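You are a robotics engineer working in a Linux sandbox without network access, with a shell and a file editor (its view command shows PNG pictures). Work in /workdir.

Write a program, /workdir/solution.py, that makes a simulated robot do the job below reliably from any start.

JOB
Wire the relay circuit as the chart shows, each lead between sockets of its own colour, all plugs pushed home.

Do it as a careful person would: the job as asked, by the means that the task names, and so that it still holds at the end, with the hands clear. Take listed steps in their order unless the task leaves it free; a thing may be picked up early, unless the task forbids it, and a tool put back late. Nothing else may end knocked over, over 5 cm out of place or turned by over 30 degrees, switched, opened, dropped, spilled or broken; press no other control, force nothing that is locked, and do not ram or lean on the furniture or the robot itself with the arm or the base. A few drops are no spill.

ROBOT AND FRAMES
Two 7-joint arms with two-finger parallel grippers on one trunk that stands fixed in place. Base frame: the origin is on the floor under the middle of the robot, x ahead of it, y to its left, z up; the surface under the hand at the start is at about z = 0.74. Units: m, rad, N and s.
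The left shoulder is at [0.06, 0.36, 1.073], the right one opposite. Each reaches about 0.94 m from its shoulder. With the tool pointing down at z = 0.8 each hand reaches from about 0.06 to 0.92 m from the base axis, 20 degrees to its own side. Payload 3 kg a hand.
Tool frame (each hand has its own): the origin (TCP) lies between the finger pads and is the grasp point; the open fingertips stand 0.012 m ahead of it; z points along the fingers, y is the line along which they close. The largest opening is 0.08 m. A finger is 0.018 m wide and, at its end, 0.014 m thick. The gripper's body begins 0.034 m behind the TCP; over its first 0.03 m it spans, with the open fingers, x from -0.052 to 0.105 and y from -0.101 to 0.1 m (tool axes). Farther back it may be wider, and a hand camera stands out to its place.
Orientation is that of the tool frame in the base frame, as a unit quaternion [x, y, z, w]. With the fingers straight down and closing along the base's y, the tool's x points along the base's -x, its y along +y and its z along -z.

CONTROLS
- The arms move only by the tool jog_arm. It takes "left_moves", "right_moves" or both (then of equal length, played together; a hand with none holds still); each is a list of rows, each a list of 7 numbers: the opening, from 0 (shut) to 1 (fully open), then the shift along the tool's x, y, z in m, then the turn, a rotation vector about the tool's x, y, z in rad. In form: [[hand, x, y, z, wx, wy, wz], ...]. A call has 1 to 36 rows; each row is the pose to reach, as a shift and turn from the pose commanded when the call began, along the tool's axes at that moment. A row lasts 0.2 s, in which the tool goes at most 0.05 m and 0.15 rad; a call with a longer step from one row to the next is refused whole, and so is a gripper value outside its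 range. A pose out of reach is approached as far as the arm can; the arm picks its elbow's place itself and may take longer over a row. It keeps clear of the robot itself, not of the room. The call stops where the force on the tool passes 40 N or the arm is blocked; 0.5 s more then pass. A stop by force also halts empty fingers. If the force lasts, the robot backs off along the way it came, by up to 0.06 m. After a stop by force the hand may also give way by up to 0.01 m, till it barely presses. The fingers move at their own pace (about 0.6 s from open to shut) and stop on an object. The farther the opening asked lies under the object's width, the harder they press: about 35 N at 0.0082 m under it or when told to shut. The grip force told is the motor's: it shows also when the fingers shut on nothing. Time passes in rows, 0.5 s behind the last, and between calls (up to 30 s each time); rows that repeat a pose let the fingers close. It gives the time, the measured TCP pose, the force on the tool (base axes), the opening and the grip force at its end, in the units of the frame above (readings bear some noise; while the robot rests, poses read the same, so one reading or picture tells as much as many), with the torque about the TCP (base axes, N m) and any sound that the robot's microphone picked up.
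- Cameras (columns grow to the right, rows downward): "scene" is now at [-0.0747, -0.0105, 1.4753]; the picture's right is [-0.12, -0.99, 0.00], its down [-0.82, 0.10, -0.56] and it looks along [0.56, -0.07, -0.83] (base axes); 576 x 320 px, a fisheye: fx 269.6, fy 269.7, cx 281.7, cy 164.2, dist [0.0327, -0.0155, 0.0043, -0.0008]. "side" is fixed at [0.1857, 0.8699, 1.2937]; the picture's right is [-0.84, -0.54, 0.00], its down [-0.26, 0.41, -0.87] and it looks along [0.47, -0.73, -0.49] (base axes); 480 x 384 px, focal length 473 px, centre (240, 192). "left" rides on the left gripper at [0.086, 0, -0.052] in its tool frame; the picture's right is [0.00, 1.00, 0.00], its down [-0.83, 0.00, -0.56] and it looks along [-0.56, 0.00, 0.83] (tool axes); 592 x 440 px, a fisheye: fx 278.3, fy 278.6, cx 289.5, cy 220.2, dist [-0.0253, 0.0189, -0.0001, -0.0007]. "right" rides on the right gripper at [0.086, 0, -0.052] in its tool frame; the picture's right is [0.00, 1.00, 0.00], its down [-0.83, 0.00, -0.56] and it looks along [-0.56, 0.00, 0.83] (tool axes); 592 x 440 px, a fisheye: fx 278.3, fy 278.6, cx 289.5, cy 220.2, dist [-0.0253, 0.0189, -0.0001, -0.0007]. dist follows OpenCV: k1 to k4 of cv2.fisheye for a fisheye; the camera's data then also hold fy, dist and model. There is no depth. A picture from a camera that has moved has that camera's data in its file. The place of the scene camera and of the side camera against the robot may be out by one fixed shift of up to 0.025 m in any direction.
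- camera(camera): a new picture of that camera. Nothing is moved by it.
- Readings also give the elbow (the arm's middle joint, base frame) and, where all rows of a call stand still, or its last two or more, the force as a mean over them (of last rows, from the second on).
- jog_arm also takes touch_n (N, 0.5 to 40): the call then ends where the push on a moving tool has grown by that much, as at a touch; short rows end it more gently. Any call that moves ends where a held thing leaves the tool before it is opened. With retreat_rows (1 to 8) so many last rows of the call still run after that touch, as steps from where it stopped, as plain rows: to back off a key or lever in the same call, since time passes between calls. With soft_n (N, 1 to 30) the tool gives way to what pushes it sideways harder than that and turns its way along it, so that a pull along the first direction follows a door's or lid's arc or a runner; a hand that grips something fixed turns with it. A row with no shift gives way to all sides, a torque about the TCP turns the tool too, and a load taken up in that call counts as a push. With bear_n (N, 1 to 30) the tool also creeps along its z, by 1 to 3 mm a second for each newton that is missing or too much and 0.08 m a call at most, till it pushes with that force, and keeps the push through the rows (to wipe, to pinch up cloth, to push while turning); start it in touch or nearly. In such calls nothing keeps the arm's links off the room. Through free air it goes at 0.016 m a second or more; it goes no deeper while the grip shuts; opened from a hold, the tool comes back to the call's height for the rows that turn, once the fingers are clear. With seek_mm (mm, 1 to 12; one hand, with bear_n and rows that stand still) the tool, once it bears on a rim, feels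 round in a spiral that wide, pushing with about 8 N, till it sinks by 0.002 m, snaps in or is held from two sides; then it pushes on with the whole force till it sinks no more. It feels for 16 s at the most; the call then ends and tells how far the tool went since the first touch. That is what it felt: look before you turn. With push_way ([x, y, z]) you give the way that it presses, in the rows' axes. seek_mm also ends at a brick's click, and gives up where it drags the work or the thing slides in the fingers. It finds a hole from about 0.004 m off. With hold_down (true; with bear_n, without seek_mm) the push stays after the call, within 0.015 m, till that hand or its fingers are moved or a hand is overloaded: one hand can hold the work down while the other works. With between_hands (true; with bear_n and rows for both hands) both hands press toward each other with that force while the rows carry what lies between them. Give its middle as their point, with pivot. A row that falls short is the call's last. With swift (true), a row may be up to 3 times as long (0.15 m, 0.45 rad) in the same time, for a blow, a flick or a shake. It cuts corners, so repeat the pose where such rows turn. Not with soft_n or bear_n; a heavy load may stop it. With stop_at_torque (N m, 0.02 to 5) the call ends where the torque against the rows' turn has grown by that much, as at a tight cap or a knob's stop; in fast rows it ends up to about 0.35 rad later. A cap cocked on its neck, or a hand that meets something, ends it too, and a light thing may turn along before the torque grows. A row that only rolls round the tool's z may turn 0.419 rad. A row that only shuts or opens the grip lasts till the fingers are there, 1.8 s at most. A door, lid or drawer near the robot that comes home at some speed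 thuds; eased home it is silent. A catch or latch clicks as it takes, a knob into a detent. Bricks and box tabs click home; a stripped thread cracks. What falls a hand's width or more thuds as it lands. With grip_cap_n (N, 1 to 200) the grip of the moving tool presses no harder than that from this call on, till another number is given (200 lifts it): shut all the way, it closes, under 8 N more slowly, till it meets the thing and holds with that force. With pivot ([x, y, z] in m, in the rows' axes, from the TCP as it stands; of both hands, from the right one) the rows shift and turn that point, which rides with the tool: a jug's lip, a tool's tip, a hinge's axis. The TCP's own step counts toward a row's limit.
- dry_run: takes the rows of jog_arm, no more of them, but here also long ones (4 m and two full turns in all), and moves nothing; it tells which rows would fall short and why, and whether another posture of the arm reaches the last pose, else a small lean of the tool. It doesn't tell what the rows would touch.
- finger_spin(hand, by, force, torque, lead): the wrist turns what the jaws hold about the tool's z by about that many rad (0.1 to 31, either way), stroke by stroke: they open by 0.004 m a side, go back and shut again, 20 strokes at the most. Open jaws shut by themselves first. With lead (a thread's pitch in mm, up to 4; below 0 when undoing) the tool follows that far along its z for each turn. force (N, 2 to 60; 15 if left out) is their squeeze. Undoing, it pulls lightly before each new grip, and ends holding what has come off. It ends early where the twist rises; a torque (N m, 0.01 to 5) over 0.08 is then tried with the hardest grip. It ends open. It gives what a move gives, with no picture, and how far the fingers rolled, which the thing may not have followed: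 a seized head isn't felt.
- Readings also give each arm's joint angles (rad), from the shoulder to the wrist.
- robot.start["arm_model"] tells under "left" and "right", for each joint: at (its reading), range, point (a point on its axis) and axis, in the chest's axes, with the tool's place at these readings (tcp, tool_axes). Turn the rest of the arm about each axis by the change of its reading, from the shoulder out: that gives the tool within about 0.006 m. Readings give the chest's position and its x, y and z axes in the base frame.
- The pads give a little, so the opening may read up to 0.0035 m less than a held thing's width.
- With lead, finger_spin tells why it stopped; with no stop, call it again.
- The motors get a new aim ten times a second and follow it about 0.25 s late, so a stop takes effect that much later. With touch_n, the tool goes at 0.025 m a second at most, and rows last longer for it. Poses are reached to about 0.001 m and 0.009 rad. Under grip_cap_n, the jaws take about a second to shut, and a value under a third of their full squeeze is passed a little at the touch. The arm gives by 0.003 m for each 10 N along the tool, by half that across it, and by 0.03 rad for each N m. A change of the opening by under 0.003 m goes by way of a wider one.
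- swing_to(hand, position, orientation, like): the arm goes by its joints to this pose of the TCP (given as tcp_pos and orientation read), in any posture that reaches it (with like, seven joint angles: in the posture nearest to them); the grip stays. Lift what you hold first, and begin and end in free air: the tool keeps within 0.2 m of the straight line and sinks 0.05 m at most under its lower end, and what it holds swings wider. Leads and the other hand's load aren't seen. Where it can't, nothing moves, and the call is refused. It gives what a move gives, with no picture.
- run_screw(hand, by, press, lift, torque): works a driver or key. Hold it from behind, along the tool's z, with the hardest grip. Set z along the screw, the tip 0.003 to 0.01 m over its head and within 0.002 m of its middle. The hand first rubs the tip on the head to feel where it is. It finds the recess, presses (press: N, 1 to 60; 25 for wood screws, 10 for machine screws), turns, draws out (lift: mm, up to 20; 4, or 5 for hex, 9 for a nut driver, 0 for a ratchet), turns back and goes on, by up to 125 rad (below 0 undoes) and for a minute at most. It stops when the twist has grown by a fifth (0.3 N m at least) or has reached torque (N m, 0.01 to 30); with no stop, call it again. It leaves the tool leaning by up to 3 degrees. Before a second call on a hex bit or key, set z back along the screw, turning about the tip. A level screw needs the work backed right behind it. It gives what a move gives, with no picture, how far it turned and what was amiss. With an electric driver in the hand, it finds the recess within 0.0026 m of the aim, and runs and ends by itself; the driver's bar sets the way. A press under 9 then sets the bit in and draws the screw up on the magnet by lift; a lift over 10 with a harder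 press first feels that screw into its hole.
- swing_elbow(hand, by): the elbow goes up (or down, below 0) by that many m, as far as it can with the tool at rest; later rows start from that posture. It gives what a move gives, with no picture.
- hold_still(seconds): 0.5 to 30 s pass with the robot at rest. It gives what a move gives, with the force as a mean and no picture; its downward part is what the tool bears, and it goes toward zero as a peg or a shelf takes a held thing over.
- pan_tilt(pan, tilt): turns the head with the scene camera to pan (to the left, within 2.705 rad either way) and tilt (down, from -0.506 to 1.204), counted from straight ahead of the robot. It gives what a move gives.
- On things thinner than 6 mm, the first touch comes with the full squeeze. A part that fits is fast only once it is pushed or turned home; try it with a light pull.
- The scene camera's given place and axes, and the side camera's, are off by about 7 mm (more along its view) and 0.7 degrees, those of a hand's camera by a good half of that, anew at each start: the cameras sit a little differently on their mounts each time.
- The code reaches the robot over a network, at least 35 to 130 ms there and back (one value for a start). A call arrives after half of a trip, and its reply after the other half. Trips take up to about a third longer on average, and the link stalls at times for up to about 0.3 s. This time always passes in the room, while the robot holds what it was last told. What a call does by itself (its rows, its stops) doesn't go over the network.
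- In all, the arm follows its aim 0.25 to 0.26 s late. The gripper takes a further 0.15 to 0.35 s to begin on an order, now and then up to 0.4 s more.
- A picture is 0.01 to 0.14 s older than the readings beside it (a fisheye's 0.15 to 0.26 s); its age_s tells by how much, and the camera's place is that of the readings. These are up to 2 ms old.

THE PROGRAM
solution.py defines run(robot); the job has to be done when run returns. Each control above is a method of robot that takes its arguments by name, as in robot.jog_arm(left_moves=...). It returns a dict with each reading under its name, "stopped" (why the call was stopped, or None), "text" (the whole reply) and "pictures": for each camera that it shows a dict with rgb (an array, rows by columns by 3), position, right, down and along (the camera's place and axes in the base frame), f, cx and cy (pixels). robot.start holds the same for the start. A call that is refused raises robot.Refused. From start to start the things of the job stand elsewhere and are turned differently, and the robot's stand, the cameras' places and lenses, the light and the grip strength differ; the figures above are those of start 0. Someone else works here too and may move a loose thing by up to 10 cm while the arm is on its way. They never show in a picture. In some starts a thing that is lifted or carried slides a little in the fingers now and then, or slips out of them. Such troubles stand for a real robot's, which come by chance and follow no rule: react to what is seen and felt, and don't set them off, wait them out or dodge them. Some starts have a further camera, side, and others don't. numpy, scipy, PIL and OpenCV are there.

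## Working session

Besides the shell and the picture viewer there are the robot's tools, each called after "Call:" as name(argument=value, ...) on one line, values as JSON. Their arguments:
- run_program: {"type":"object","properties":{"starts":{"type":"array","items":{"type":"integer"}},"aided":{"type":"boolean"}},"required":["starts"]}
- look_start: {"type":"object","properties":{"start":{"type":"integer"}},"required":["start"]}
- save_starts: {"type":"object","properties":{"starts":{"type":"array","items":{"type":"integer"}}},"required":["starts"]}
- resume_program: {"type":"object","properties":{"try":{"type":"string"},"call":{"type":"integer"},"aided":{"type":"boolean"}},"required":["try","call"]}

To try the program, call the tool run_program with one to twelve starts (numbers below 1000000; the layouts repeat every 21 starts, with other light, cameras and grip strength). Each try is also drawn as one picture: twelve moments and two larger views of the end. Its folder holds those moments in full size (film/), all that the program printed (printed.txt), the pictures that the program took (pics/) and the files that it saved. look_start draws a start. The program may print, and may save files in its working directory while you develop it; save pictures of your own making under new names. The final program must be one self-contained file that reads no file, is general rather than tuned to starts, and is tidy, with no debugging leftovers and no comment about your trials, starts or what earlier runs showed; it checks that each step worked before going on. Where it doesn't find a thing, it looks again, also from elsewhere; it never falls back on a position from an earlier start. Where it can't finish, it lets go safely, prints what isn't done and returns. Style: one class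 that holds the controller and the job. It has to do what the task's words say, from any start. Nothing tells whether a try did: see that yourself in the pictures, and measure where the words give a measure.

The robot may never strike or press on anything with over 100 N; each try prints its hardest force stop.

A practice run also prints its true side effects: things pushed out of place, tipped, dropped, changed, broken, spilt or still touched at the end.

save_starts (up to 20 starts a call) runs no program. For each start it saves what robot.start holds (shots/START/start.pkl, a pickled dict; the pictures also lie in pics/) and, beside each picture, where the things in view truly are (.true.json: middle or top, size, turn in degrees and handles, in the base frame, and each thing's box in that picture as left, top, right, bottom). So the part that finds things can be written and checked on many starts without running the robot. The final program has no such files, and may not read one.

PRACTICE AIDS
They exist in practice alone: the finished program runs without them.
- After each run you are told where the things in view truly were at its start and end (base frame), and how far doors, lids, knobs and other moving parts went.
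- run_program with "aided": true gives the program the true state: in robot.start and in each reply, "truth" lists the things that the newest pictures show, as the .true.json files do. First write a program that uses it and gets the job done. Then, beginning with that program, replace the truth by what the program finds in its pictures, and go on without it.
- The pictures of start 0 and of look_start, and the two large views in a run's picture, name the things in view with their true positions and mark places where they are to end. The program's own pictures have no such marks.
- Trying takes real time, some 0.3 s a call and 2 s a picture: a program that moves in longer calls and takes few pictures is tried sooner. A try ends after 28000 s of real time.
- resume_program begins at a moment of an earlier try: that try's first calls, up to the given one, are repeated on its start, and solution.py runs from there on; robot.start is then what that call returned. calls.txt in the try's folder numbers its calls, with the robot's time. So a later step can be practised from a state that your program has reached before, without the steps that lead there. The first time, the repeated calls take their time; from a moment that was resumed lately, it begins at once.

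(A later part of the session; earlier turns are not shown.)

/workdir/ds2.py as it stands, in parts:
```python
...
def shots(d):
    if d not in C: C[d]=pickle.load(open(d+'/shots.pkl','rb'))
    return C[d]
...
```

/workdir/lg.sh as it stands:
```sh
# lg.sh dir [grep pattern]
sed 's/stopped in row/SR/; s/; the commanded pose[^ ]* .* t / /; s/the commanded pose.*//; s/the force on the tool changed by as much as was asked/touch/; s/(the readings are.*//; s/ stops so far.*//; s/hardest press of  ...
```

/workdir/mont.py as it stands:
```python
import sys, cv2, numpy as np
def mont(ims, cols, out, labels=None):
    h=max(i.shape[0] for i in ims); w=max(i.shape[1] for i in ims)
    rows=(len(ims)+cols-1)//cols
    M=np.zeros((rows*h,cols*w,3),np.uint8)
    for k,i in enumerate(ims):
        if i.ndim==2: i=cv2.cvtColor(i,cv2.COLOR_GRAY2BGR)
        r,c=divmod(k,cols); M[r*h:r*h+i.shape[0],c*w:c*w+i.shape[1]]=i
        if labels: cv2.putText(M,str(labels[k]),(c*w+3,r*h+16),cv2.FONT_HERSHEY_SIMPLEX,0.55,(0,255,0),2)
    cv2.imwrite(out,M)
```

Call:
run_program(starts=[0,1,4,6,19,2,3,5,8,14])

```text
start 0: the program ran to its end; ended at 933 s after 607 calls; force stops 0; side effects: none; picture: runs/013_start0/film.png
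truly, at the start (base frame, m): red lead middle [0.697, 0.469, 0.743]; red plug middle [0.586, 0.516, 0.746], turned 81.0 degrees; red plug middle [0.571, 0.481, 0.746], turned 75.0 degrees; yellow lead middle [0.809, 0.432, 0.744]; yellow plug middle [0.693, 0.46, 0.747], turned 89.0 degrees; yellow plug middle [0.68, 0.427, 0.746], turned 85.0 degrees; blue lead middle [0.709, 0.326, 0.743]; blue plug middle [0.588, 0.354, 0.746], turned 86.0 degrees; blue plug middle [0.585, 0.316, 0.746], turned 86.0 degrees; red lead middle [0.609, -0.23, 0.743]; red plug middle [0.506, -0.161, 0.746], turned 65.0 degrees; red plug middle [0.49, -0.196, 0.746], turned 65.0 degrees; yellow lead middle [0.626, -0.326, 0.743]; yellow plug middle [0.52, -0.261, 0.746], turned 67.0 degrees; yellow plug middle [0.505, -0.296, 0.746], turned 67.0 degrees; blue lead middle [0.837, -0.405, 0.743]
truly, at the end (base frame, m): red lead middle [0.732, 0.049, 0.814]; red plug middle [0.671, 0.096, 0.812], turned 106.0 degrees; red plug middle [0.671, 0.002, 0.812], turned 91.0 degrees; yellow lead middle [0.618, 0.09, 0.824]; yellow plug middle [0.671, 0.044, 0.812], turned 78.0 degrees; yellow plug middle [0.621, 0.211, 0.812], turned 101.0 degrees; blue lead middle [0.684, 0.076, 0.838]; blue plug middle [0.621, 0.044, 0.812], turned 87.0 degrees; blue plug middle [0.621, 0.138, 0.812], turned 129.0 degrees; red lead middle [0.736, 0.182, 0.82]; red plug middle [0.671, 0.211, 0.812], turned 60.0 degrees; red plug middle [0.671, 0.138, 0.812], turned 99.0 degrees; yellow lead middle [0.698, 0.015, 0.837]; yellow plug middle [0.621, 0.002, 0.812], turned 92.0 degrees; yellow plug middle [0.671, -0.071, 0.812], turned 96.0 degrees; blue lead middle [0.686, 0.014, 0.84]
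plugged 12 real 2102

start 1: the program ran to its end; ended at 1123 s after 726 calls; force stops 0; side effects: none; picture: runs/013_start1/film.png
truly, at the start (base frame, m): red lead middle [0.58, 0.329, 0.743]; red plug middle [0.456, 0.32, 0.746], turned 103.0 degrees; red plug middle [0.465, 0.283, 0.746], turned 103.0 degrees; yellow lead middle [0.817, 0.404, 0.743]; yellow plug middle [0.694, 0.419, 0.746], turned 92.0 degrees; yellow plug middle [0.695, 0.381, 0.746], turned 92.0 degrees; blue lead middle [0.655, 0.233, 0.743]; blue plug middle [0.542, 0.27, 0.746], turned 69.0 degrees; blue plug middle [0.529, 0.234, 0.746], turned 69.0 degrees; red lead middle [0.65, -0.26, 0.743]; red plug middle [0.55, -0.186, 0.746], turned 62.0 degrees; red plug middle [0.532, -0.219, 0.746], turned 62.0 degrees; yellow lead middle [0.79, -0.349, 0.743]; yellow plug middle [0.683, -0.286, 0.747], turned 68.0 degrees; yellow plug middle [0.669, -0.321, 0.746], turned 68.0 degrees; blue lead middle [0.728, -0.485, 0.743]
truly, at the end (base frame, m): red lead middle [0.727, 0.108, 0.818]; red plug middle [0.671, 0.088, 0.812], turned 98.0 degrees; red plug middle [0.671, 0.161, 0.812], turned 78.0 degrees; yellow lead middle [0.65, -0.144, 0.828]; yellow plug middle [0.671, -0.121, 0.812], turned 84.0 degrees; yellow plug middle [0.621, -0.048, 0.812], turned 124.0 degrees; blue lead middle [0.691, 0.027, 0.847]; blue plug middle [0.621, -0.006, 0.812], turned 98.0 degrees; blue plug middle [0.621, 0.088, 0.812], turned -80.0 degrees; red lead middle [0.736, 0.003, 0.821]; red plug middle [0.671, 0.046, 0.812], turned 117.0 degrees; red plug middle [0.671, -0.048, 0.812], turned 84.0 degrees; yellow lead middle [0.711, 0.09, 0.837]; yellow plug middle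 [0.621, 0.161, 0.812], turned 85.0 degrees; yellow plug middle [0.671, -0.006, 0.812], turned 97.0 degrees; blue lead middle [0.692, -0.038, 0.855]
plugged 12 real 2541

start 4: the program ran to its end; ended at 1267 s after 780 calls; force stops 0; side effects: none; picture: runs/013_start4/film.png
truly, at the start (base frame, m): red lead middle [0.606, 0.332, 0.743]; red plug middle [0.483, 0.35, 0.746], turned 90.0 degrees; red plug middle [0.483, 0.312, 0.746], turned 90.0 degrees; yellow lead middle [0.608, 0.212, 0.743]; yellow plug middle [0.486, 0.235, 0.746], turned 88.0 degrees; yellow plug middle [0.485, 0.197, 0.746], turned 88.0 degrees; blue lead middle [0.56, 0.175, 0.75]; blue plug middle [0.446, 0.13, 0.746], turned 121.0 degrees; blue plug middle [0.465, 0.098, 0.746], turned 121.0 degrees; red lead middle [0.611, -0.251, 0.743]; red plug middle [0.506, -0.185, 0.746], turned 90.0 degrees; red plug middle [0.506, -0.223, 0.746], turned 90.0 degrees; yellow lead middle [0.6, -0.347, 0.743]; yellow plug middle [0.477, -0.336, 0.746], turned 94.0 degrees; yellow plug middle [0.479, -0.374, 0.746], turned 94.0 degrees; blue lead middle [0.797, -0.374, 0.743]
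truly, at the end (base frame, m): red lead middle [0.729, 0.045, 0.832]; red plug middle [0.671, 0.038, 0.812], turned 95.0 degrees; red plug middle [0.671, 0.111, 0.812], turned 84.0 degrees; yellow lead middle [0.709, -0.094, 0.858]; yellow plug middle [0.621, -0.098, 0.812], turned 99.0 degrees; yellow plug middle [0.671, -0.171, 0.812], turned 93.0 degrees; blue lead middle [0.628, -0.062, 0.86]; blue plug middle [0.621, 0.038, 0.812], turned -96.0 degrees; blue plug middle [0.621, -0.056, 0.812], turned 88.0 degrees; red lead middle [0.718, -0.018, 0.817]; red plug middle [0.671, -0.004, 0.812], turned -74.0 degrees; red plug middle [0.671, -0.098, 0.812], turned -111.0 degrees; yellow lead middle [0.619, -0.01, 0.824]; yellow plug middle [0.671, -0.056, 0.812], turned 79.0 degrees; yellow plug middle [0.621, 0.111, 0.812], turned 92.0 degrees; blue lead middle [0.597, -0.12, 0.824]
RELAY 11 to SUPPLY 24V b: the plug sits badly in the fingers
RELAY 11 to SUPPLY 24V b: the plug sits badly in the fingers
RELAY 11 to SUPPLY 24V b: the plug sits badly in the fingers
VALVE Y+ to RELAY 14: no loose yellow plug is to be seen
RELAY A2 to SUPPLY 0V a: a plug can't be gripped where it was seen
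plugged 12 real 2758

start 6: the program ran to its end; ended at 1045 s after 653 calls; force stops 0; side effects: none; picture: runs/013_start6/film.png
truly, at the start (base frame, m): red lead middle [0.812, 0.314, 0.743]; red plug middle [0.701, 0.369, 0.746], turned 72.0 degrees; red plug middle [0.69, 0.333, 0.746], turned 72.0 degrees; yellow lead middle [0.619, 0.284, 0.743]; yellow plug middle [0.497, 0.259, 0.746], turned 112.0 degrees; yellow plug middle [0.511, 0.224, 0.746], turned 112.0 degrees; blue lead middle [0.584, 0.153, 0.743]; blue plug middle [0.526, 0.114, 0.746], turned 59.0 degrees; blue plug middle [0.507, 0.081, 0.746], turned 59.0 degrees; red lead middle [0.783, -0.332, 0.743]; red plug middle [0.68, -0.309, 0.746], turned 80.0 degrees; red plug middle [0.674, -0.346, 0.746], turned 80.0 degrees; yellow lead middle [0.664, -0.388, 0.743]; yellow plug middle [0.548, -0.346, 0.746], turned 79.0 degrees; yellow plug middle [0.54, -0.383, 0.746], turned 79.0 degrees; blue lead middle [0.791, -0.488, 0.743]
truly, at the end (base frame, m): red lead middle [0.736, -0.099, 0.824]; red plug middle [0.671, -0.054, 0.812], turned 61.0 degrees; red plug middle [0.671, -0.148, 0.812], turned 78.0 degrees; yellow lead middle [0.648, -0.245, 0.829]; yellow plug middle [0.671, -0.221, 0.812], turned 79.0 degrees; yellow plug middle [0.621, -0.148, 0.812], turned 125.0 degrees; blue lead middle [0.667, -0.054, 0.848]; blue plug middle [0.621, -0.012, 0.812], turned -99.0 degrees; blue plug middle [0.621, -0.106, 0.812], turned 142.0 degrees; red lead middle [0.727, 0.047, 0.844]; red plug middle [0.671, -0.012, 0.812], turned 80.0 degrees; red plug middle [0.671, 0.061, 0.812], turned -62.0 degrees; yellow lead middle [0.711, -0.009, 0.876]; yellow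 plug middle [0.621, 0.061, 0.812], turned 97.0 degrees; yellow plug middle [0.671, -0.106, 0.812], turned 85.0 degrees; blue lead middle [0.601, -0.169, 0.823]
RELAY 11 to SUPPLY 24V b: a plug slipped out of the right hand
plugged 12 real 2229

start 19: the program ran to its end; ended at 1026 s after 675 calls; force stops 0; side effects: none; picture: runs/013_start19/film.png
truly, at the start (base frame, m): red lead middle [0.643, 0.338, 0.743]; red plug middle [0.533, 0.3, 0.746], turned 104.0 degrees; red plug middle [0.542, 0.263, 0.746], turned 104.0 degrees; yellow lead middle [0.808, 0.313, 0.743]; yellow plug middle [0.686, 0.335, 0.746], turned 89.0 degrees; yellow plug middle [0.685, 0.297, 0.746], turned 89.0 degrees; blue lead middle [0.775, 0.21, 0.743]; blue plug middle [0.652, 0.231, 0.746], turned 89.0 degrees; blue plug middle [0.652, 0.193, 0.746], turned 89.0 degrees; red lead middle [0.636, -0.13, 0.794]; red plug middle [0.543, -0.159, 0.746], turned 107.0 degrees; red plug middle [0.555, -0.196, 0.746], turned 107.0 degrees; yellow lead middle [0.816, -0.382, 0.743]; yellow plug middle [0.708, -0.32, 0.747], turned 68.0 degrees; yellow plug middle [0.695, -0.356, 0.746], turned 69.0 degrees; blue lead middle [0.659, -0.323, 0.743]
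truly, at the end (base frame, m): red lead middle [0.783, 0.064, 0.817]; red plug middle [0.721, 0.038, 0.812], turned 103.0 degrees; red plug middle [0.721, 0.111, 0.812], turned -60.0 degrees; yellow lead middle [0.76, 0.032, 0.835]; yellow plug middle [0.671, 0.111, 0.812], turned 101.0 degrees; yellow plug middle [0.721, -0.056, 0.812], turned 91.0 degrees; blue lead middle [0.739, 0.011, 0.847]; blue plug middle [0.671, -0.056, 0.812], turned 117.0 degrees; blue plug middle [0.671, 0.038, 0.812], turned -144.0 degrees; red lead middle [0.783, -0.029, 0.84]; red plug middle [0.721, -0.004, 0.812], turned 57.0 degrees; red plug middle [0.721, -0.098, 0.812], turned 100.0 degrees; yellow lead middle [0.762, -0.121, 0.836]; yellow plug middle [0.671, -0.098, 0.812], turned 58.0 degrees; yellow plug middle [0.721, -0.171, 0.812], turned 96.0 degrees; blue lead middle [0.649, -0.119, 0.823]
RELAY A1 to SENSOR OUT: a plug slipped out of the left hand
RELAY A2 to SUPPLY 0V a: the plug sits badly in the fingers
plugged 12 real 2231

start 2: the program ran to its end; ended at 1136 s after 721 calls; force stops 0; side effects: none; picture: runs/013_start2/film.png
truly, at the start (base frame, m): red lead middle [0.725, 0.545, 0.743]; red plug middle [0.614, 0.49, 0.746], turned 125.0 degrees; red plug middle [0.636, 0.459, 0.746], turned 125.0 degrees; yellow lead middle [0.627, 0.244, 0.743]; yellow plug middle [0.518, 0.261, 0.746], turned 67.0 degrees; yellow plug middle [0.503, 0.226, 0.746], turned 67.0 degrees; blue lead middle [0.557, 0.208, 0.745]; blue plug middle [0.457, 0.151, 0.746], turned 113.0 degrees; blue plug middle [0.472, 0.116, 0.746], turned 113.0 degrees; red lead middle [0.7, -0.244, 0.743]; red plug middle [0.581, -0.208, 0.746], turned 82.0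 degrees; red plug middle [0.577, -0.246, 0.746], turned 82.0 degrees; yellow lead middle [0.802, -0.325, 0.743]; yellow plug middle [0.681, -0.312, 0.747], turned -101.0 degrees; yellow plug middle [0.685, -0.344, 0.749], turned -72.0 degrees; blue lead middle [0.684, -0.351, 0.743]
truly, at the end (base frame, m): red lead middle [0.735, -0.01, 0.837]; red plug middle [0.671, -0.048, 0.812], turned 81.0 degrees; red plug middle [0.671, 0.046, 0.812], turned 127.0 degrees; yellow lead middle [0.714, -0.082, 0.829]; yellow plug middle [0.671, -0.121, 0.812], turned 119.0 degrees; yellow plug middle [0.621, -0.048, 0.812], turned -62.0 degrees; blue lead middle [0.605, -0.006, 0.841]; blue plug middle [0.621, -0.006, 0.812], turned 84.0 degrees; blue plug middle [0.621, 0.088, 0.812], turned -96.0 degrees; red lead middle [0.731, 0.136, 0.821]; red plug middle [0.671, 0.161, 0.812], turned 58.0 degrees; red plug middle [0.671, 0.088, 0.812], turned 124.0 degrees; yellow lead middle [0.705, 0.095, 0.838]; yellow plug middle [0.671, -0.006, 0.812], turned -81.0 degrees; yellow plug middle [0.621, 0.161, 0.812], turned -98.0 degrees; blue lead middle [0.685, -0.055, 0.865]
SUPPLY 24V a to SENSOR IN: the plug sits badly in the fingers
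VALVE Y+ to RELAY 14: the fingers met something above the bench
plugged 12 real 2444

start 3: the program ran to its end; ended at 964 s after 618 calls; force stops 0; side effects: none; picture: runs/013_start3/film.png
truly, at the start (base frame, m): red lead middle [0.688, 0.408, 0.743]; red plug middle [0.575, 0.458, 0.746], turned 75.0 degrees; red plug middle [0.565, 0.421, 0.746], turned 75.0 degrees; yellow lead middle [0.641, 0.26, 0.743]; yellow plug middle [0.532, 0.311, 0.746], turned 73.0 degrees; yellow plug middle [0.516, 0.277, 0.746], turned 74.0 degrees; blue lead middle [0.607, 0.203, 0.746]; blue plug middle [0.547, 0.181, 0.746], turned 55.0 degrees; blue plug middle [0.525, 0.15, 0.746], turned 55.0 degrees; red lead middle [0.607, -0.159, 0.743]; red plug middle [0.541, -0.09, 0.746], turned 117.0 degrees; red plug middle [0.558, -0.124, 0.746], turned 117.0 degrees; yellow lead middle [0.752, -0.244, 0.743]; yellow plug middle [0.628, -0.249, 0.746], turned 101.0 degrees; yellow plug middle [0.636, -0.286, 0.746], turned 101.0 degrees; blue lead middle [0.795, -0.427, 0.743]
truly, at the end (base frame, m): red lead middle [0.784, 0.126, 0.816]; red plug middle [0.721, 0.161, 0.812], turned 60.0 degrees; red plug middle [0.721, 0.088, 0.812], turned 99.0 degrees; yellow lead middle [0.76, 0.087, 0.832]; yellow plug middle [0.671, 0.161, 0.812], turned 98.0 degrees; yellow plug middle [0.721, -0.006, 0.812], turned 89.0 degrees; blue lead middle [0.715, -0.001, 0.846]; blue plug middle [0.671, 0.046, 0.812], turned 98.0 degrees; blue plug middle [0.671, -0.12, 0.812], turned 103.0 degrees; red lead middle [0.674, -0.036, 0.824]; red plug middle [0.721, -0.048, 0.812], turned 76.0 degrees; red plug middle [0.721, 0.046, 0.812], turned 80.0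 degrees; yellow lead middle [0.76, -0.054, 0.835]; yellow plug middle [0.671, -0.048, 0.812], turned 74.0 degrees; yellow plug middle [0.721, -0.121, 0.812], turned 96.0 degrees; blue lead middle [0.738, 0.049, 0.839]
plugged 12 real 2127

start 5: the program ran to its end; ended at 1135 s after 710 calls; force stops 0; side effects: none; picture: runs/013_start5/film.png
truly, at the start (base frame, m): red lead middle [0.621, 0.401, 0.743]; red plug middle [0.497, 0.394, 0.746], turned 101.0 degrees; red plug middle [0.503, 0.369, 0.746], turned 97.0 degrees; yellow lead middle [0.598, 0.33, 0.744]; yellow plug middle [0.492, 0.272, 0.746], turned 126.0 degrees; yellow plug middle [0.51, 0.239, 0.746], turned 130.0 degrees; blue lead middle [0.78, 0.223, 0.743]; blue plug middle [0.694, 0.253, 0.746], turned 75.0 degrees; blue plug middle [0.684, 0.217, 0.746], turned 75.0 degrees; red lead middle [0.82, -0.248, 0.743]; red plug middle [0.696, -0.254, 0.746], turned 102.0 degrees; red plug middle [0.704, -0.291, 0.746], turned 102.0 degrees; yellow lead middle [0.654, -0.323, 0.743]; yellow plug middle [0.528, -0.33, 0.746], turned 113.0 degrees; yellow plug middle [0.543, -0.365, 0.746], turned 113.0 degrees; blue lead middle [0.647, -0.452, 0.743]
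truly, at the end (base frame, m): red lead middle [0.727, -0.057, 0.819]; red plug middle [0.671, -0.098, 0.812], turned 81.0 degrees; red plug middle [0.671, -0.004, 0.812], turned 124.0 degrees; yellow lead middle [0.655, -0.194, 0.83]; yellow plug middle [0.621, -0.098, 0.812], turned -48.0 degrees; yellow plug middle [0.671, -0.171, 0.812], turned -119.0 degrees; blue lead middle [0.665, 0.038, 0.85]; blue plug middle [0.621, -0.056, 0.812], turned 110.0 degrees; blue plug middle [0.621, 0.038, 0.812], turned -58.0 degrees; red lead middle [0.735, 0.079, 0.818]; red plug middle [0.671, 0.111, 0.812], turned 72.0 degrees; red plug middle [0.671, 0.038, 0.812], turned 94.0 degrees; yellow lead middle [0.614, -0.008, 0.823]; yellow plug middle [0.671, -0.056, 0.812], turned 77.0 degrees; yellow plug middle [0.621, 0.111, 0.812], turned 88.0 degrees; blue lead middle [0.592, -0.122, 0.825]
RELAY A2 to SUPPLY 0V a: the plug sits badly in the fingers
plugged 12 real 2601

start 8: the program ran to its end; ended at 993 s after 654 calls; force stops 0; side effects: none; picture: runs/013_start8/film.png
truly, at the start (base frame, m): red lead middle [0.625, 0.301, 0.743]; red plug middle [0.501, 0.294, 0.746], turned 102.0 degrees; red plug middle [0.509, 0.256, 0.746], turned 102.0 degrees; yellow lead middle [0.789, 0.376, 0.743]; yellow plug middle [0.681, 0.316, 0.747], turned 127.0 degrees; yellow plug middle [0.703, 0.287, 0.746], turned 127.0 degrees; blue lead middle [0.807, 0.222, 0.743]; blue plug middle [0.683, 0.228, 0.746], turned 96.0 degrees; blue plug middle [0.687, 0.191, 0.746], turned 96.0 degrees; red lead middle [0.745, -0.277, 0.743]; red plug middle [0.621, -0.258, 0.746], turned 93.0 degrees; red plug middle [0.623, -0.296, 0.746], turned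 93.0 degrees; yellow lead middle [0.631, -0.343, 0.743]; yellow plug middle [0.509, -0.323, 0.746], turned 90.0 degrees; yellow plug middle [0.509, -0.361, 0.746], turned 90.0 degrees; blue lead middle [0.81, -0.525, 0.743]
truly, at the end (base frame, m): red lead middle [0.735, -0.046, 0.818]; red plug middle [0.671, -0.004, 0.812], turned 109.0 degrees; red plug middle [0.671, -0.098, 0.812], turned 97.0 degrees; yellow lead middle [0.652, -0.19, 0.827]; yellow plug middle [0.671, -0.171, 0.812], turned 82.0 degrees; yellow plug middle [0.621, -0.098, 0.812], turned 127.0 degrees; blue lead middle [0.688, -0.017, 0.864]; blue plug middle [0.621, -0.056, 0.812], turned 79.0 degrees; blue plug middle [0.621, 0.038, 0.812], turned 128.0 degrees; red lead middle [0.735, 0.072, 0.818]; red plug middle [0.671, 0.111, 0.812], turned 93.0 degrees; red plug middle [0.671, 0.038, 0.812], turned 88.0 degrees; yellow lead middle [0.709, 0.041, 0.831]; yellow plug middle [0.621, 0.111, 0.812], turned 91.0 degrees; yellow plug middle [0.671, -0.056, 0.812], turned 89.0 degrees; blue lead middle [0.688, -0.111, 0.862]
SUPPLY 24V a to SENSOR IN: a plug can't be gripped where it was seen
plugged 12 real 2192

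start 14: the program ran to its end; ended at 1200 s after 757 calls; force stops 0; side effects: none; picture: runs/013_start14/film.png
truly, at the start (base frame, m): red lead middle [0.761, 0.514, 0.743]; red plug middle [0.646, 0.469, 0.746], turned 120.0 degrees; red plug middle [0.665, 0.436, 0.746], turned 120.0 degrees; yellow lead middle [0.713, 0.265, 0.743]; yellow plug middle [0.59, 0.277, 0.746], turned 93.0 degrees; yellow plug middle [0.592, 0.239, 0.746], turned 93.0 degrees; blue lead middle [0.789, 0.244, 0.75]; blue plug middle [0.686, 0.301, 0.746], turned 58.0 degrees; blue plug middle [0.666, 0.269, 0.747], turned 58.0 degrees; red lead middle [0.662, -0.176, 0.743]; red plug middle [0.57, -0.092, 0.746], turned 81.0 degrees; red plug middle [0.564, -0.129, 0.746], turned 81.0 degrees; yellow lead middle [0.818, -0.315, 0.743]; yellow plug middle [0.698, -0.285, 0.746], turned 85.0 degrees; yellow plug middle [0.694, -0.323, 0.746], turned 85.0 degrees; blue lead middle [0.671, -0.393, 0.743]
truly, at the end (base frame, m): red lead middle [0.826, 0.098, 0.825]; red plug middle [0.771, 0.088, 0.812], turned 95.0 degrees; red plug middle [0.771, 0.161, 0.812], turned 67.0 degrees; yellow lead middle [0.806, 0.103, 0.835]; yellow plug middle [0.721, 0.161, 0.812], turned 77.0 degrees; yellow plug middle [0.771, -0.006, 0.812], turned 100.0 degrees; blue lead middle [0.79, 0.064, 0.861]; blue plug middle [0.721, 0.088, 0.812], turned 66.0 degrees; blue plug middle [0.721, -0.006, 0.812], turned 119.0 degrees; red lead middle [0.826, -0.006, 0.817]; red plug middle [0.771, 0.046, 0.812], turned -29.0 degrees; red plug middle [0.771, -0.048, 0.812], turned 57.0 degrees; yellow lead middle [0.812, -0.053, 0.84]; yellow plug middle [0.721, -0.048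, 0.812], turned 83.0 degrees; yellow plug middle [0.771, -0.121, 0.812], turned 101.0 degrees; blue lead middle [0.79, -0.044, 0.856]
RELAY 11 to SUPPLY 24V b: the plug sits badly in the fingers
SUPPLY 24V a to SENSOR IN: the plug sits badly in the fingers
RELAY A1 to SENSOR OUT: the plug sits badly in the fingers
plugged 12 real 2658
```

```bash
cd /workdir && for s in 4 19 2 5 14; do echo == $s; sh lg.sh runs/013_start$s . 170 | grep -B16 "sits badly" | grep -E "look_closely/|lower|grip t|FIT|plug_in t|measure_grip" | sed 's/ t=[0-9.]*//; s/F\[[^]]*\]//; s/elb.*//' | tr -s ' ' | tr '\n' '|' | sed 's/\(FIT[^|]*\)|/\1\n/g'; done; echo; grep -h "^FIT" runs/013_start*/log.txt | python3 -c "
import sys,re,numpy as np
a=[float(l.split(']')[1].split()[0]) for l in sys.stdin]; print(np.histogram(a,bins=np.arange(20,80,4)))"; grep -h DEPTH runs/013_start*/log.txt | grep -vc snap;  grep -h DEPTH runs/013_start*/log.txt | wc -l
```

```text
== 4
 [66] shot 19 left look_closely/take_head| [68] lower L13 [0.3922, 0.0374, 0.7549] op26.0 | [69] grip L1 [0.3922, 0.0374, 0.755] op11.6 | [71] plug_in L15 [0.534, -0.0977, 0.9198] op11.6 | [74] shot 21 left measure_grip/connect|FIT [0.0113 0. 0.0216] 62.72417725558204 23
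 [107] shot 28 right look_closely/take_head| [109] lower R13 [0.3937, 0.0378, 0.755] op25.5 | [110] grip R1 [0.3936, 0.0378, 0.7549] op11.7 | [112] plug_in R14 [0.5345, -0.0966, 0.9217] op11.6 | [115] shot 30 right measure_grip/connect|FIT [0.0148 0. 0.0188] 57.23601355760555 27
 [147] shot 37 right look_closely/take_head| [149] lower R13 [0.3989, 0.0437, 0.755] op25.7 | [150] grip R1 [0.399, 0.0436, 0.7551] op11.3 | [152] plug_in R14 [0.5358, -0.0983, 0.9207] op11.3 | [155] shot 39 right measure_grip/connect|FIT [0.0145 0. 0.0201] 56.47913125775842 28
== 19
 [499] shot 113 left look_closely/take_head| [502] lower L14 [0.4284, 0.089, 0.7549] op25.9 | [503] grip L1 [0.4283, 0.089, 0.7549] op11.4 | [505] plug_in L14 [0.5841, -0.0563, 0.9188] op11.7 | [508] shot 115 left measure_grip/connect|FIT [ 0.0118 -0. 0.0206] 61.21659668831736 28
== 2
 [176] shot 45 right look_closely/take_head| [178] lower R14 [0.3867, -0.0551, 0.7547] op25.7 | [179] grip R1 [0.3867, -0.0551, 0.7547] op11.6 | [181] plug_in R14 [0.5358, 0.0889, 0.923] op11.6 | [184] shot 47 right measure_grip/connect|FIT [ 0.0149 -0. 0.0178] 56.74326985713507 27
== 5
 [578] plug_in R7 [0.616, 0.0373, 0.8604] op11.9 | [579] plug_in R5 [0.537, 0.0398, 0.9194] op11.9 | [582] shot 138 right measure_grip/connect|FIT [0.0105 0. 0.0224] 30.359956645797507 18
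 [585] shot 140 right measure_grip/connect|FIT [0.0068 0. 0.0254] 22.618462887478817 20
 [588] shot 142 right measure_grip/connect|FIT [0.0113 0. 0.0225] 38.83991970844962 17
== 14
 [94] shot 23 right look_closely/take_tail| [97] lower R14 [0.5517, -0.0479, 0.7549] op25.8 | [98] grip R1 [0.5505, -0.048, 0.7549] op11.8 | [100] plug_in R16 [0.6366, 0.0474, 0.9227] op11.8 | [103] shot 25 right measure_grip/connect|FIT [0.0124 0. 0.0171] 56.200089732874815 26
 [216] shot 48 left look_closely/take_tail| [218] lower L14 [0.5607, 0.0756, 0.755] op25.7 | [219] grip L1 [0.5617, 0.0757, 0.755] op11.8 | [221] plug_in L14 [0.6356, 0.1602, 0.9197] op11.8 | [224] shot 50 left measure_grip/connect|FIT [0.0063 0. 0.0203] 62.30121555209778 25
 [318] shot 71 left look_closely/take_tail| [321] lower L14 [0.528, 0.0192, 0.7551] op25.9 | [322] grip L1 [0.5277, 0.0199, 0.755] op11.6 | [324] plug_in L14 [0.6352, 0.1583, 0.9205] op11.6 | [327] shot 73 left measure_grip/connect|FIT [ 0.0113 -0. 0.0164] 56.59245080111461 25

(array([ 1,  2,  4,  5, 18, 41, 64,  4,  2,  5,  4,  0,  0,  0]), array([20, 24, 28, 32, 36, 40, 44, 48, 52, 56, 60, 64, 68, 72, 76]))
5
125
```

```bash
cd /workdir && python3 - <<'E'
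import pickle,numpy as np,cv2
from mont import *
ims=[];lab=[]
for st,i in ((4,19),(4,28),(4,37),(19,113),(2,45),(14,23),(14,48),(14,71)):
    S=pickle.load(open(f'runs/013_start{st}/shots.pkl','rb'))
    R=lambda k: cv2.rotate(np.ascontiguousarray(S[k]['rgb'][:,:,::-1]),cv2.ROTATE_180)
    ims.append(cv2.resize(R(i)[110:330,192:412],None,fx=1.5,fy=1.5,interpolation=cv2.INTER_CUBIC)); lab.append(f's{st} {i}')
    ims.append(cv2.resize(R(i+1)[160:270,247:357],None,fx=3,fy=3,interpolation=cv2.INTER_CUBIC)); lab.append('')
mont(ims,4,'v/a.png',lab)
E
```

```text
(no output)
```

View /workdir/v/a.png

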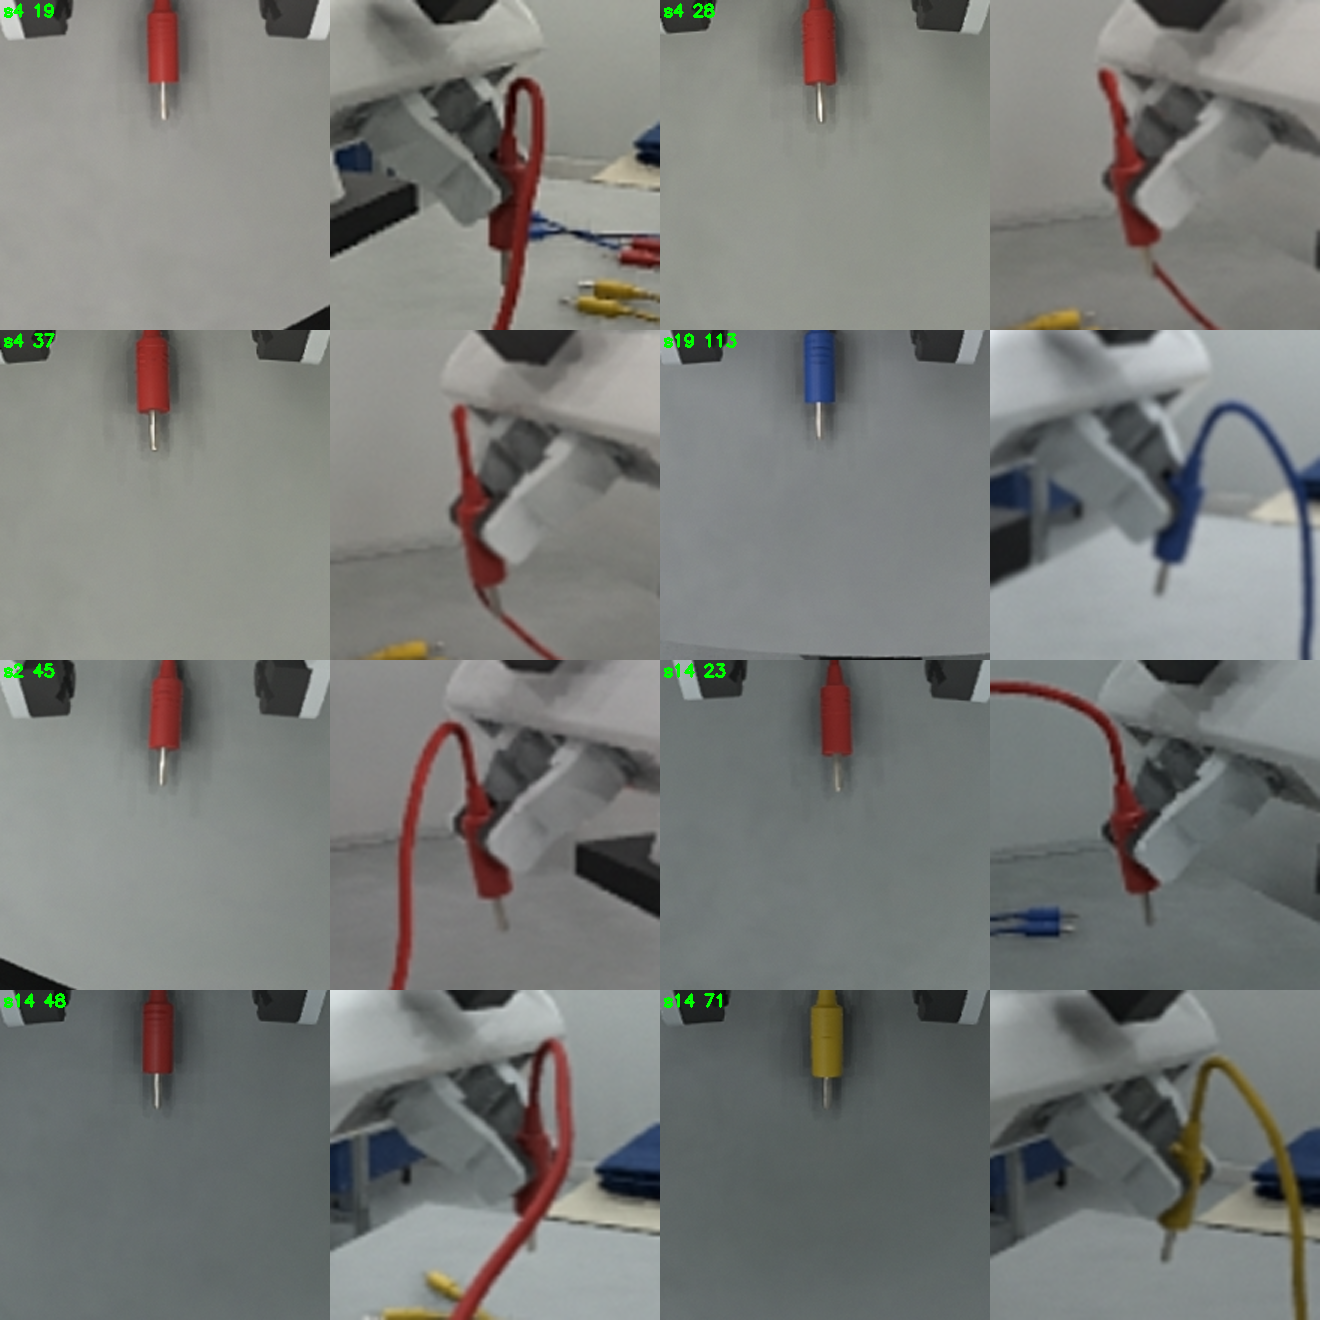

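```bash
cd /workdir && grep -n "SLANT.*Hold\|Hold(0" old/v1/a_head.py | head -3; cat > ls.py <<'E'
import re,sys,glob,numpy as np
for run in sys.argv[1:]:
    rows=[]
    for f in sorted(glob.glob(f'runs/{run}_start*/log.txt')):
        st=int(f.split('start')[1].split('/')[0]); kind=None; op=None; low=None; fresh=False
        for l in open(f):
            m=re.search(r'look_closely/(take_\w+)',l)
            if m: kind=m[1][5:]; fresh=True
            m=re.search(r'\] lower .*?\[([^\]]*)\] F\[([^\]]*)\]',l)
            if m: low=[float(x) for x in m[1].split(',')]+[float(m[2].split(',')[2])]
            m=re.search(r'\] grip .*?F\[([^\]]*)\] op(\S+)',l)
            if m and fresh: op=float(m[2]); fz=float(m[1].split(',')[2])
            m=re.match(r'FIT \[([^\]]*)\] (\S+) \[?(\d+)',l)
            if m and fresh and int(m[3])>=22:
                fr=[float(x) for x in m[1].split()]; a=np.radians(float(m[2])); 
                rows.append((st,kind=='tail',float(m[2]),1000*(fr[0]*np.sin(a)+fr[2]*np.cos(a)),1000*(fr[2]*np.sin(a)-fr[0]*np.cos(a)),op,1000*(low[2]-.74),fz)); fresh=False
    R=np.array(rows); print(run,len(R),'cols: start tail lean along below opening z fz')
    for name,sel in (('heads',R[:,1]==0),('tails',R[:,1]==1)):
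        print(name,sel.sum(),np.round(np.percentile(R[sel,2:],[10,50,90],axis=0).T,1).tolist())
    print(np.round(R[abs(R[:,2]-44)>7],1).tolist())
E
python3 ls.py 010 011 013
```

```text
010 0 cols: start tail lean along below opening z fzTraceback (most recent call last):
  File "/workdir/ls.py", line 18, in <module>
    for name,sel in (('heads',R[:,1]==0),('tails',R[:,1]==1)):
                              ~^^^^^
IndexError: too many indices for array: array is 1-dimensional, but 2 were indexed
```

```bash
cd /workdir && grep -n "SLANT_\|BACK\|GRIP" old/v1/a_head.py | head -5; grep -m2 "FIT" runs/010_start0/log.txt; grep -m8 "shot" runs/010_start0/log.txt | tail -1;  grep -h "FIT" runs/010_start*/log.txt | python3 -c "
import sys,re,numpy as np
L=[[float(x) for x in re.findall(r'-?\d+\.\d*(?:e-?\d+)?',l)] for l in sys.stdin]; print(len(L),L[0])"; python3 ls.py 011 013
```

```text
83:GRIP_BACK = 0.021  # from the plug's front face to the TCP, in a slanted grip
FIT [0.0057 0.     0.0203] 37.162005942924914 [28, 14]
FIT [0.0052 0.     0.0203] 43.7956975750828 [29, 14]
   [18] shot 7 right look_from/wire
82 [0.0057, 0.0, 0.0203, 37.162005942924914]
011 98 cols: start tail lean along below opening z fz
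heads 56 [[37.5, 42.8, 46.7], [22.7, 24.2, 25.8], [6.1, 7.8, 9.3], [11.6, 11.9, 12.2], [14.9, 15.0, 15.2], [-0.1, 0.2, 0.4]]
tails 42 [[43.8, 45.0, 50.6], [20.6, 22.9, 24.5], [8.2, 9.1, 9.7], [11.6, 11.9, 12.2], [14.9, 15.0, 15.2], [0.0, 0.2, 0.4]]
[[10.0, 1.0, 61.1, 16.5, 15.6, 12.2, 15.2, 0.2], [10.0, 0.0, 36.3, 23.2, 5.0, 12.2, 14.9, 0.1], [10.0, 1.0, 52.8, 22.3, 8.2, 12.1, 14.9, 0.0], [14.0, 0.0, 56.1, 23.4, 7.9, 11.3, 15.0, -0.1], [14.0, 1.0, 53.2, 23.0, 7.8, 11.6, 15.1, 0.4], [2.0, 0.0, 54.4, 22.4, 6.8, 11.7, 14.9, 0.2], [2.0, 0.0, 35.7, 25.2, 4.8, 12.2, 15.1, 0.4], [2.0, 0.0, 31.3, 27.4, 1.5, 12.4, 15.1, 0.0], [2.0, 0.0, 59.4, 23.1, 11.5, 11.8, 18.7, 1.3], [3.0, 1.0, 51.2, 18.1, 8.5, 11.9, 15.1, 0.4], [6.0, 0.0, 62.2, 18.7, 14.9, 12.0, 14.9, 0.2], [6.0, 0.0, 32.0, 26.7, 3.2, 12.1, 15.1, 0.3]]
013 128 cols: start tail lean along below opening z fz
heads 65 [[38.1, 42.2, 50.8], [22.5, 24.2, 25.9], [5.6, 7.4, 9.3], [11.5, 11.8, 12.2], [14.9, 15.0, 15.1], [-0.1, 0.2, 0.4]]
tails 63 [[44.2, 45.2, 47.5], [19.7, 23.1, 24.9], [7.7, 8.5, 9.5], [11.5, 11.8, 12.1], [14.9, 15.0, 15.1], [-0.0, 0.2, 0.4]]
[[14.0, 1.0, 56.2, 19.8, 7.3, 11.8, 14.9, 0.4], [14.0, 1.0, 62.3, 15.0, 15.0, 11.8, 15.0, 0.6], [14.0, 1.0, 30.4, 24.4, 3.2, 11.9, 14.9, 0.1], [14.0, 1.0, 56.6, 18.5, 7.5, 11.6, 15.1, 0.0], [19.0, 0.0, 35.6, 25.2, 6.6, 11.9, 15.1, 0.3], [19.0, 0.0, 61.2, 20.3, 12.4, 11.4, 14.9, 0.4], [19.0, 0.0, 29.6, 24.0, 5.3, 11.7, 15.1, 0.2], [2.0, 0.0, 56.7, 22.2, 6.7, 11.6, 14.7, 0.1], [2.0, 0.0, 51.5, 23.3, 7.0, 11.7, 14.9, -0.0], [2.0, 0.0, 34.4, 24.4, 3.8, 12.2, 15.0, 0.1], [4.0, 0.0, 62.7, 19.9, 14.0, 11.6, 14.9, 0.3], [4.0, 0.0, 57.2, 22.6, 7.8, 11.7, 15.0, 0.2], [4.0, 0.0, 56.5, 23.2, 8.7, 11.3, 15.0, 0.4], [4.0, 0.0, 56.0, 23.2, 8.4, 11.6, 15.0, 0.3], [4.0, 0.0, 35.7, 25.6, 5.2, 11.7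, 15.1, 0.1], [4.0, 1.0, 53.8, 22.6, 7.6, 11.8, 15.1, 0.3], [8.0, 0.0, 36.0, 23.6, 4.2, 12.2, 14.9, -0.0]]
```

```bash
cd /workdir && grep -h "FIT" runs/010_start*/log.txt | python3 -c "
import sys,re,numpy as np
a=[float(l.split(']')[1].split()[0]) for l in sys.stdin]; print(np.histogram(a,bins=np.arange(20,72,4)))"; grep -n "def pick" -A32 old/v1/c_job.py | head -60
```

```text
(array([ 0,  0,  0,  2, 12, 30, 27, 11,  0,  0,  0,  0]), array([20, 24, 28, 32, 36, 40, 44, 48, 52, 56, 60, 64, 68]))
109:    def pick(self, hand, grasp, slanted):
110-        """Grips a lying plug and lifts it a little."""
111-        self.withdraw(OTHER[hand])
112-        grasp = self.look_closely(hand, grasp, slanted)
113-        way = approach(grasp.pose)
114-        self.missed.append((grasp.plug.front, (grasp.plug.front - grasp.pose[:3]) @ grasp.plug.pin))
115-        self.opening[hand] = grasp.opening
116-        self.go(hand, shifted(grasp.pose, 0.025 * way), rest=1)
117-        self.settle(hand, shifted(grasp.pose, 0.025 * way), 0.0015)
118-        self.touch_down(hand, way, (self.pose(hand) - grasp.pose)[:3] @ way)
119-        if (self.pose(hand) - grasp.pose)[:3] @ way > 0.0045:
120-            raise Setback("the fingers met something above the bench")
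121-        self.grip(hand, 0)
122-        self.held[hand] = grasp._replace(pose=self.pose(hand))
123-        if not self.holds(hand):
124-            raise Setback("the fingers didn't close on the plug")
125-        self.missed.pop()
126-        self.go(hand, shifted(self.pose(hand), 0.06 * way), step=0.02)
127-
128-    def in_hand(self, hand):
129-        """The held plug's front face and pin in the tool frame, as it lay when it was gripped."""
130-        grasp = self.held[hand]
131-        axes = tool_axes(grasp.pose)
132-        return (grasp.plug.front - grasp.pose[:3]) @ axes * (1, 0, 1), unit(grasp.plug.pin @ axes * (1, 0, 1))
133-
134-    # ---- Laying out ----
135-
136-    def release(self, hand):
137-        self.held[hand] = None
138-        self.grip(hand, NARROW_OPENING)
139-
140-    def set_down(self, hand, x, y, yaw, *path):
141-        """Carries the held plug along a path and lays it on the bench with its pin toward the robot."""
--
166:    def pick_any(self, plugs):
167-        """Picks up one of these plugs upright, trying them in turn. Returns the hand."""
168-        for index, plug in enumerate(plugs):
169-            hand = "left" if plug.front[1] > 0 else "right"
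170-            near = [other for other in plugs[index:] if np.linalg.norm(other.front - plug.front) < 0.06]
171-            self.withdraw(OTHER[hand])
172-            grasp = self.best_grasp(hand, near, False)
173-            if grasp:
174-                self.pick(hand, grasp, False)
175-                return hand
176-        raise Setback("no plug of the lead can be gripped")
177-
178-    def park(self, plugs, others):
179-        """Moves the lead of one of these plugs to the emptier front corner of the bench."""
180-        hand = self.pick_any(plugs)
181-        side = np.sign(self.from_board(self.pose(hand)[:3])[1])
182-        places = [self.from_board(plug.front) for plug in others if not self.in_lane(plug)]
183-        y = max((0.30, 0.35, 0.40), key=lambda y: min(
184-            (np.linalg.norm(place[:2] - (-0.2, side * (y + 0.05))) for place in places), default=0))
185-        self.lay_out(hand, -0.29, side * (y + 0.11), side * y)
186-
187-    def stage(self, hand, name):
188-        """Lays the held lead out in front of a socket."""
189-        y, side = SOCKETS[name][1], SIDE[self.hand_for(name)]
190-        self.lay_out(hand, -0.26, y + 0.02 * side, y - 0.14 * side)
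191-
```

```bash
cd /workdir && grep -h "FIT" runs/010_start*/log.txt | python3 -c "
import sys,re,numpy as np
o=[]
for l in sys.stdin:
    fr=[float(x) for x in l.split('[')[1].split(']')[0].split()]; a=np.radians(float(l.split(']')[1].split()[0])); o.append(1000*(fr[0]*np.sin(a)+fr[2]*np.cos(a)))
print(np.round(sorted(o),1))"; python3 - <<'E'
import pickle,numpy as np,cv2,re
from mont import *
ims=[];lab=[]
for st in (0,1,4,6,19,2,3,5,8,14):
    S=pickle.load(open(f'runs/013_start{st}/shots.pkl','rb'))
    seen=set()
    for i,s in enumerate(S):
        n=len(s.get('state',{}).get('plugged',{}))
        if s['tag']=='look_from/wire' and n in (2,6,8,10) and n not in seen:
            seen.add(n)
            im=cv2.rotate(np.ascontiguousarray(s['rgb'][:,:,::-1]),cv2.ROTATE_180)[120:285,115:485]
            ims.append(im); lab.append(f's{st} n{n}')
mont(ims,4,'v/a.png',lab)
E
```

```text
[ 8.9 11.1 13.1 14.3 14.6 14.9 15.1 15.3 16.5 17.1 17.1 17.3 17.4 17.8
 17.8 17.9 18.2 18.2 18.2 18.3 18.4 18.6 18.8 18.9 19.  19.1 19.1 19.1
 19.2 19.2 19.3 19.4 19.6 19.7 20.  20.  20.4 20.5 20.5 20.5 20.6 20.6
 20.6 20.8 20.8 20.8 20.8 20.9 20.9 21.1 21.1 21.1 21.1 21.2 21.2 21.2
 21.2 21.2 21.5 21.5 21.6 21.7 21.7 21.8 21.8 21.9 22.  22.  22.  22.
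 22.1 22.2 22.2 22.2 22.5 22.6 22.7 22.7 22.8 22.9 23.3 23.3]
```

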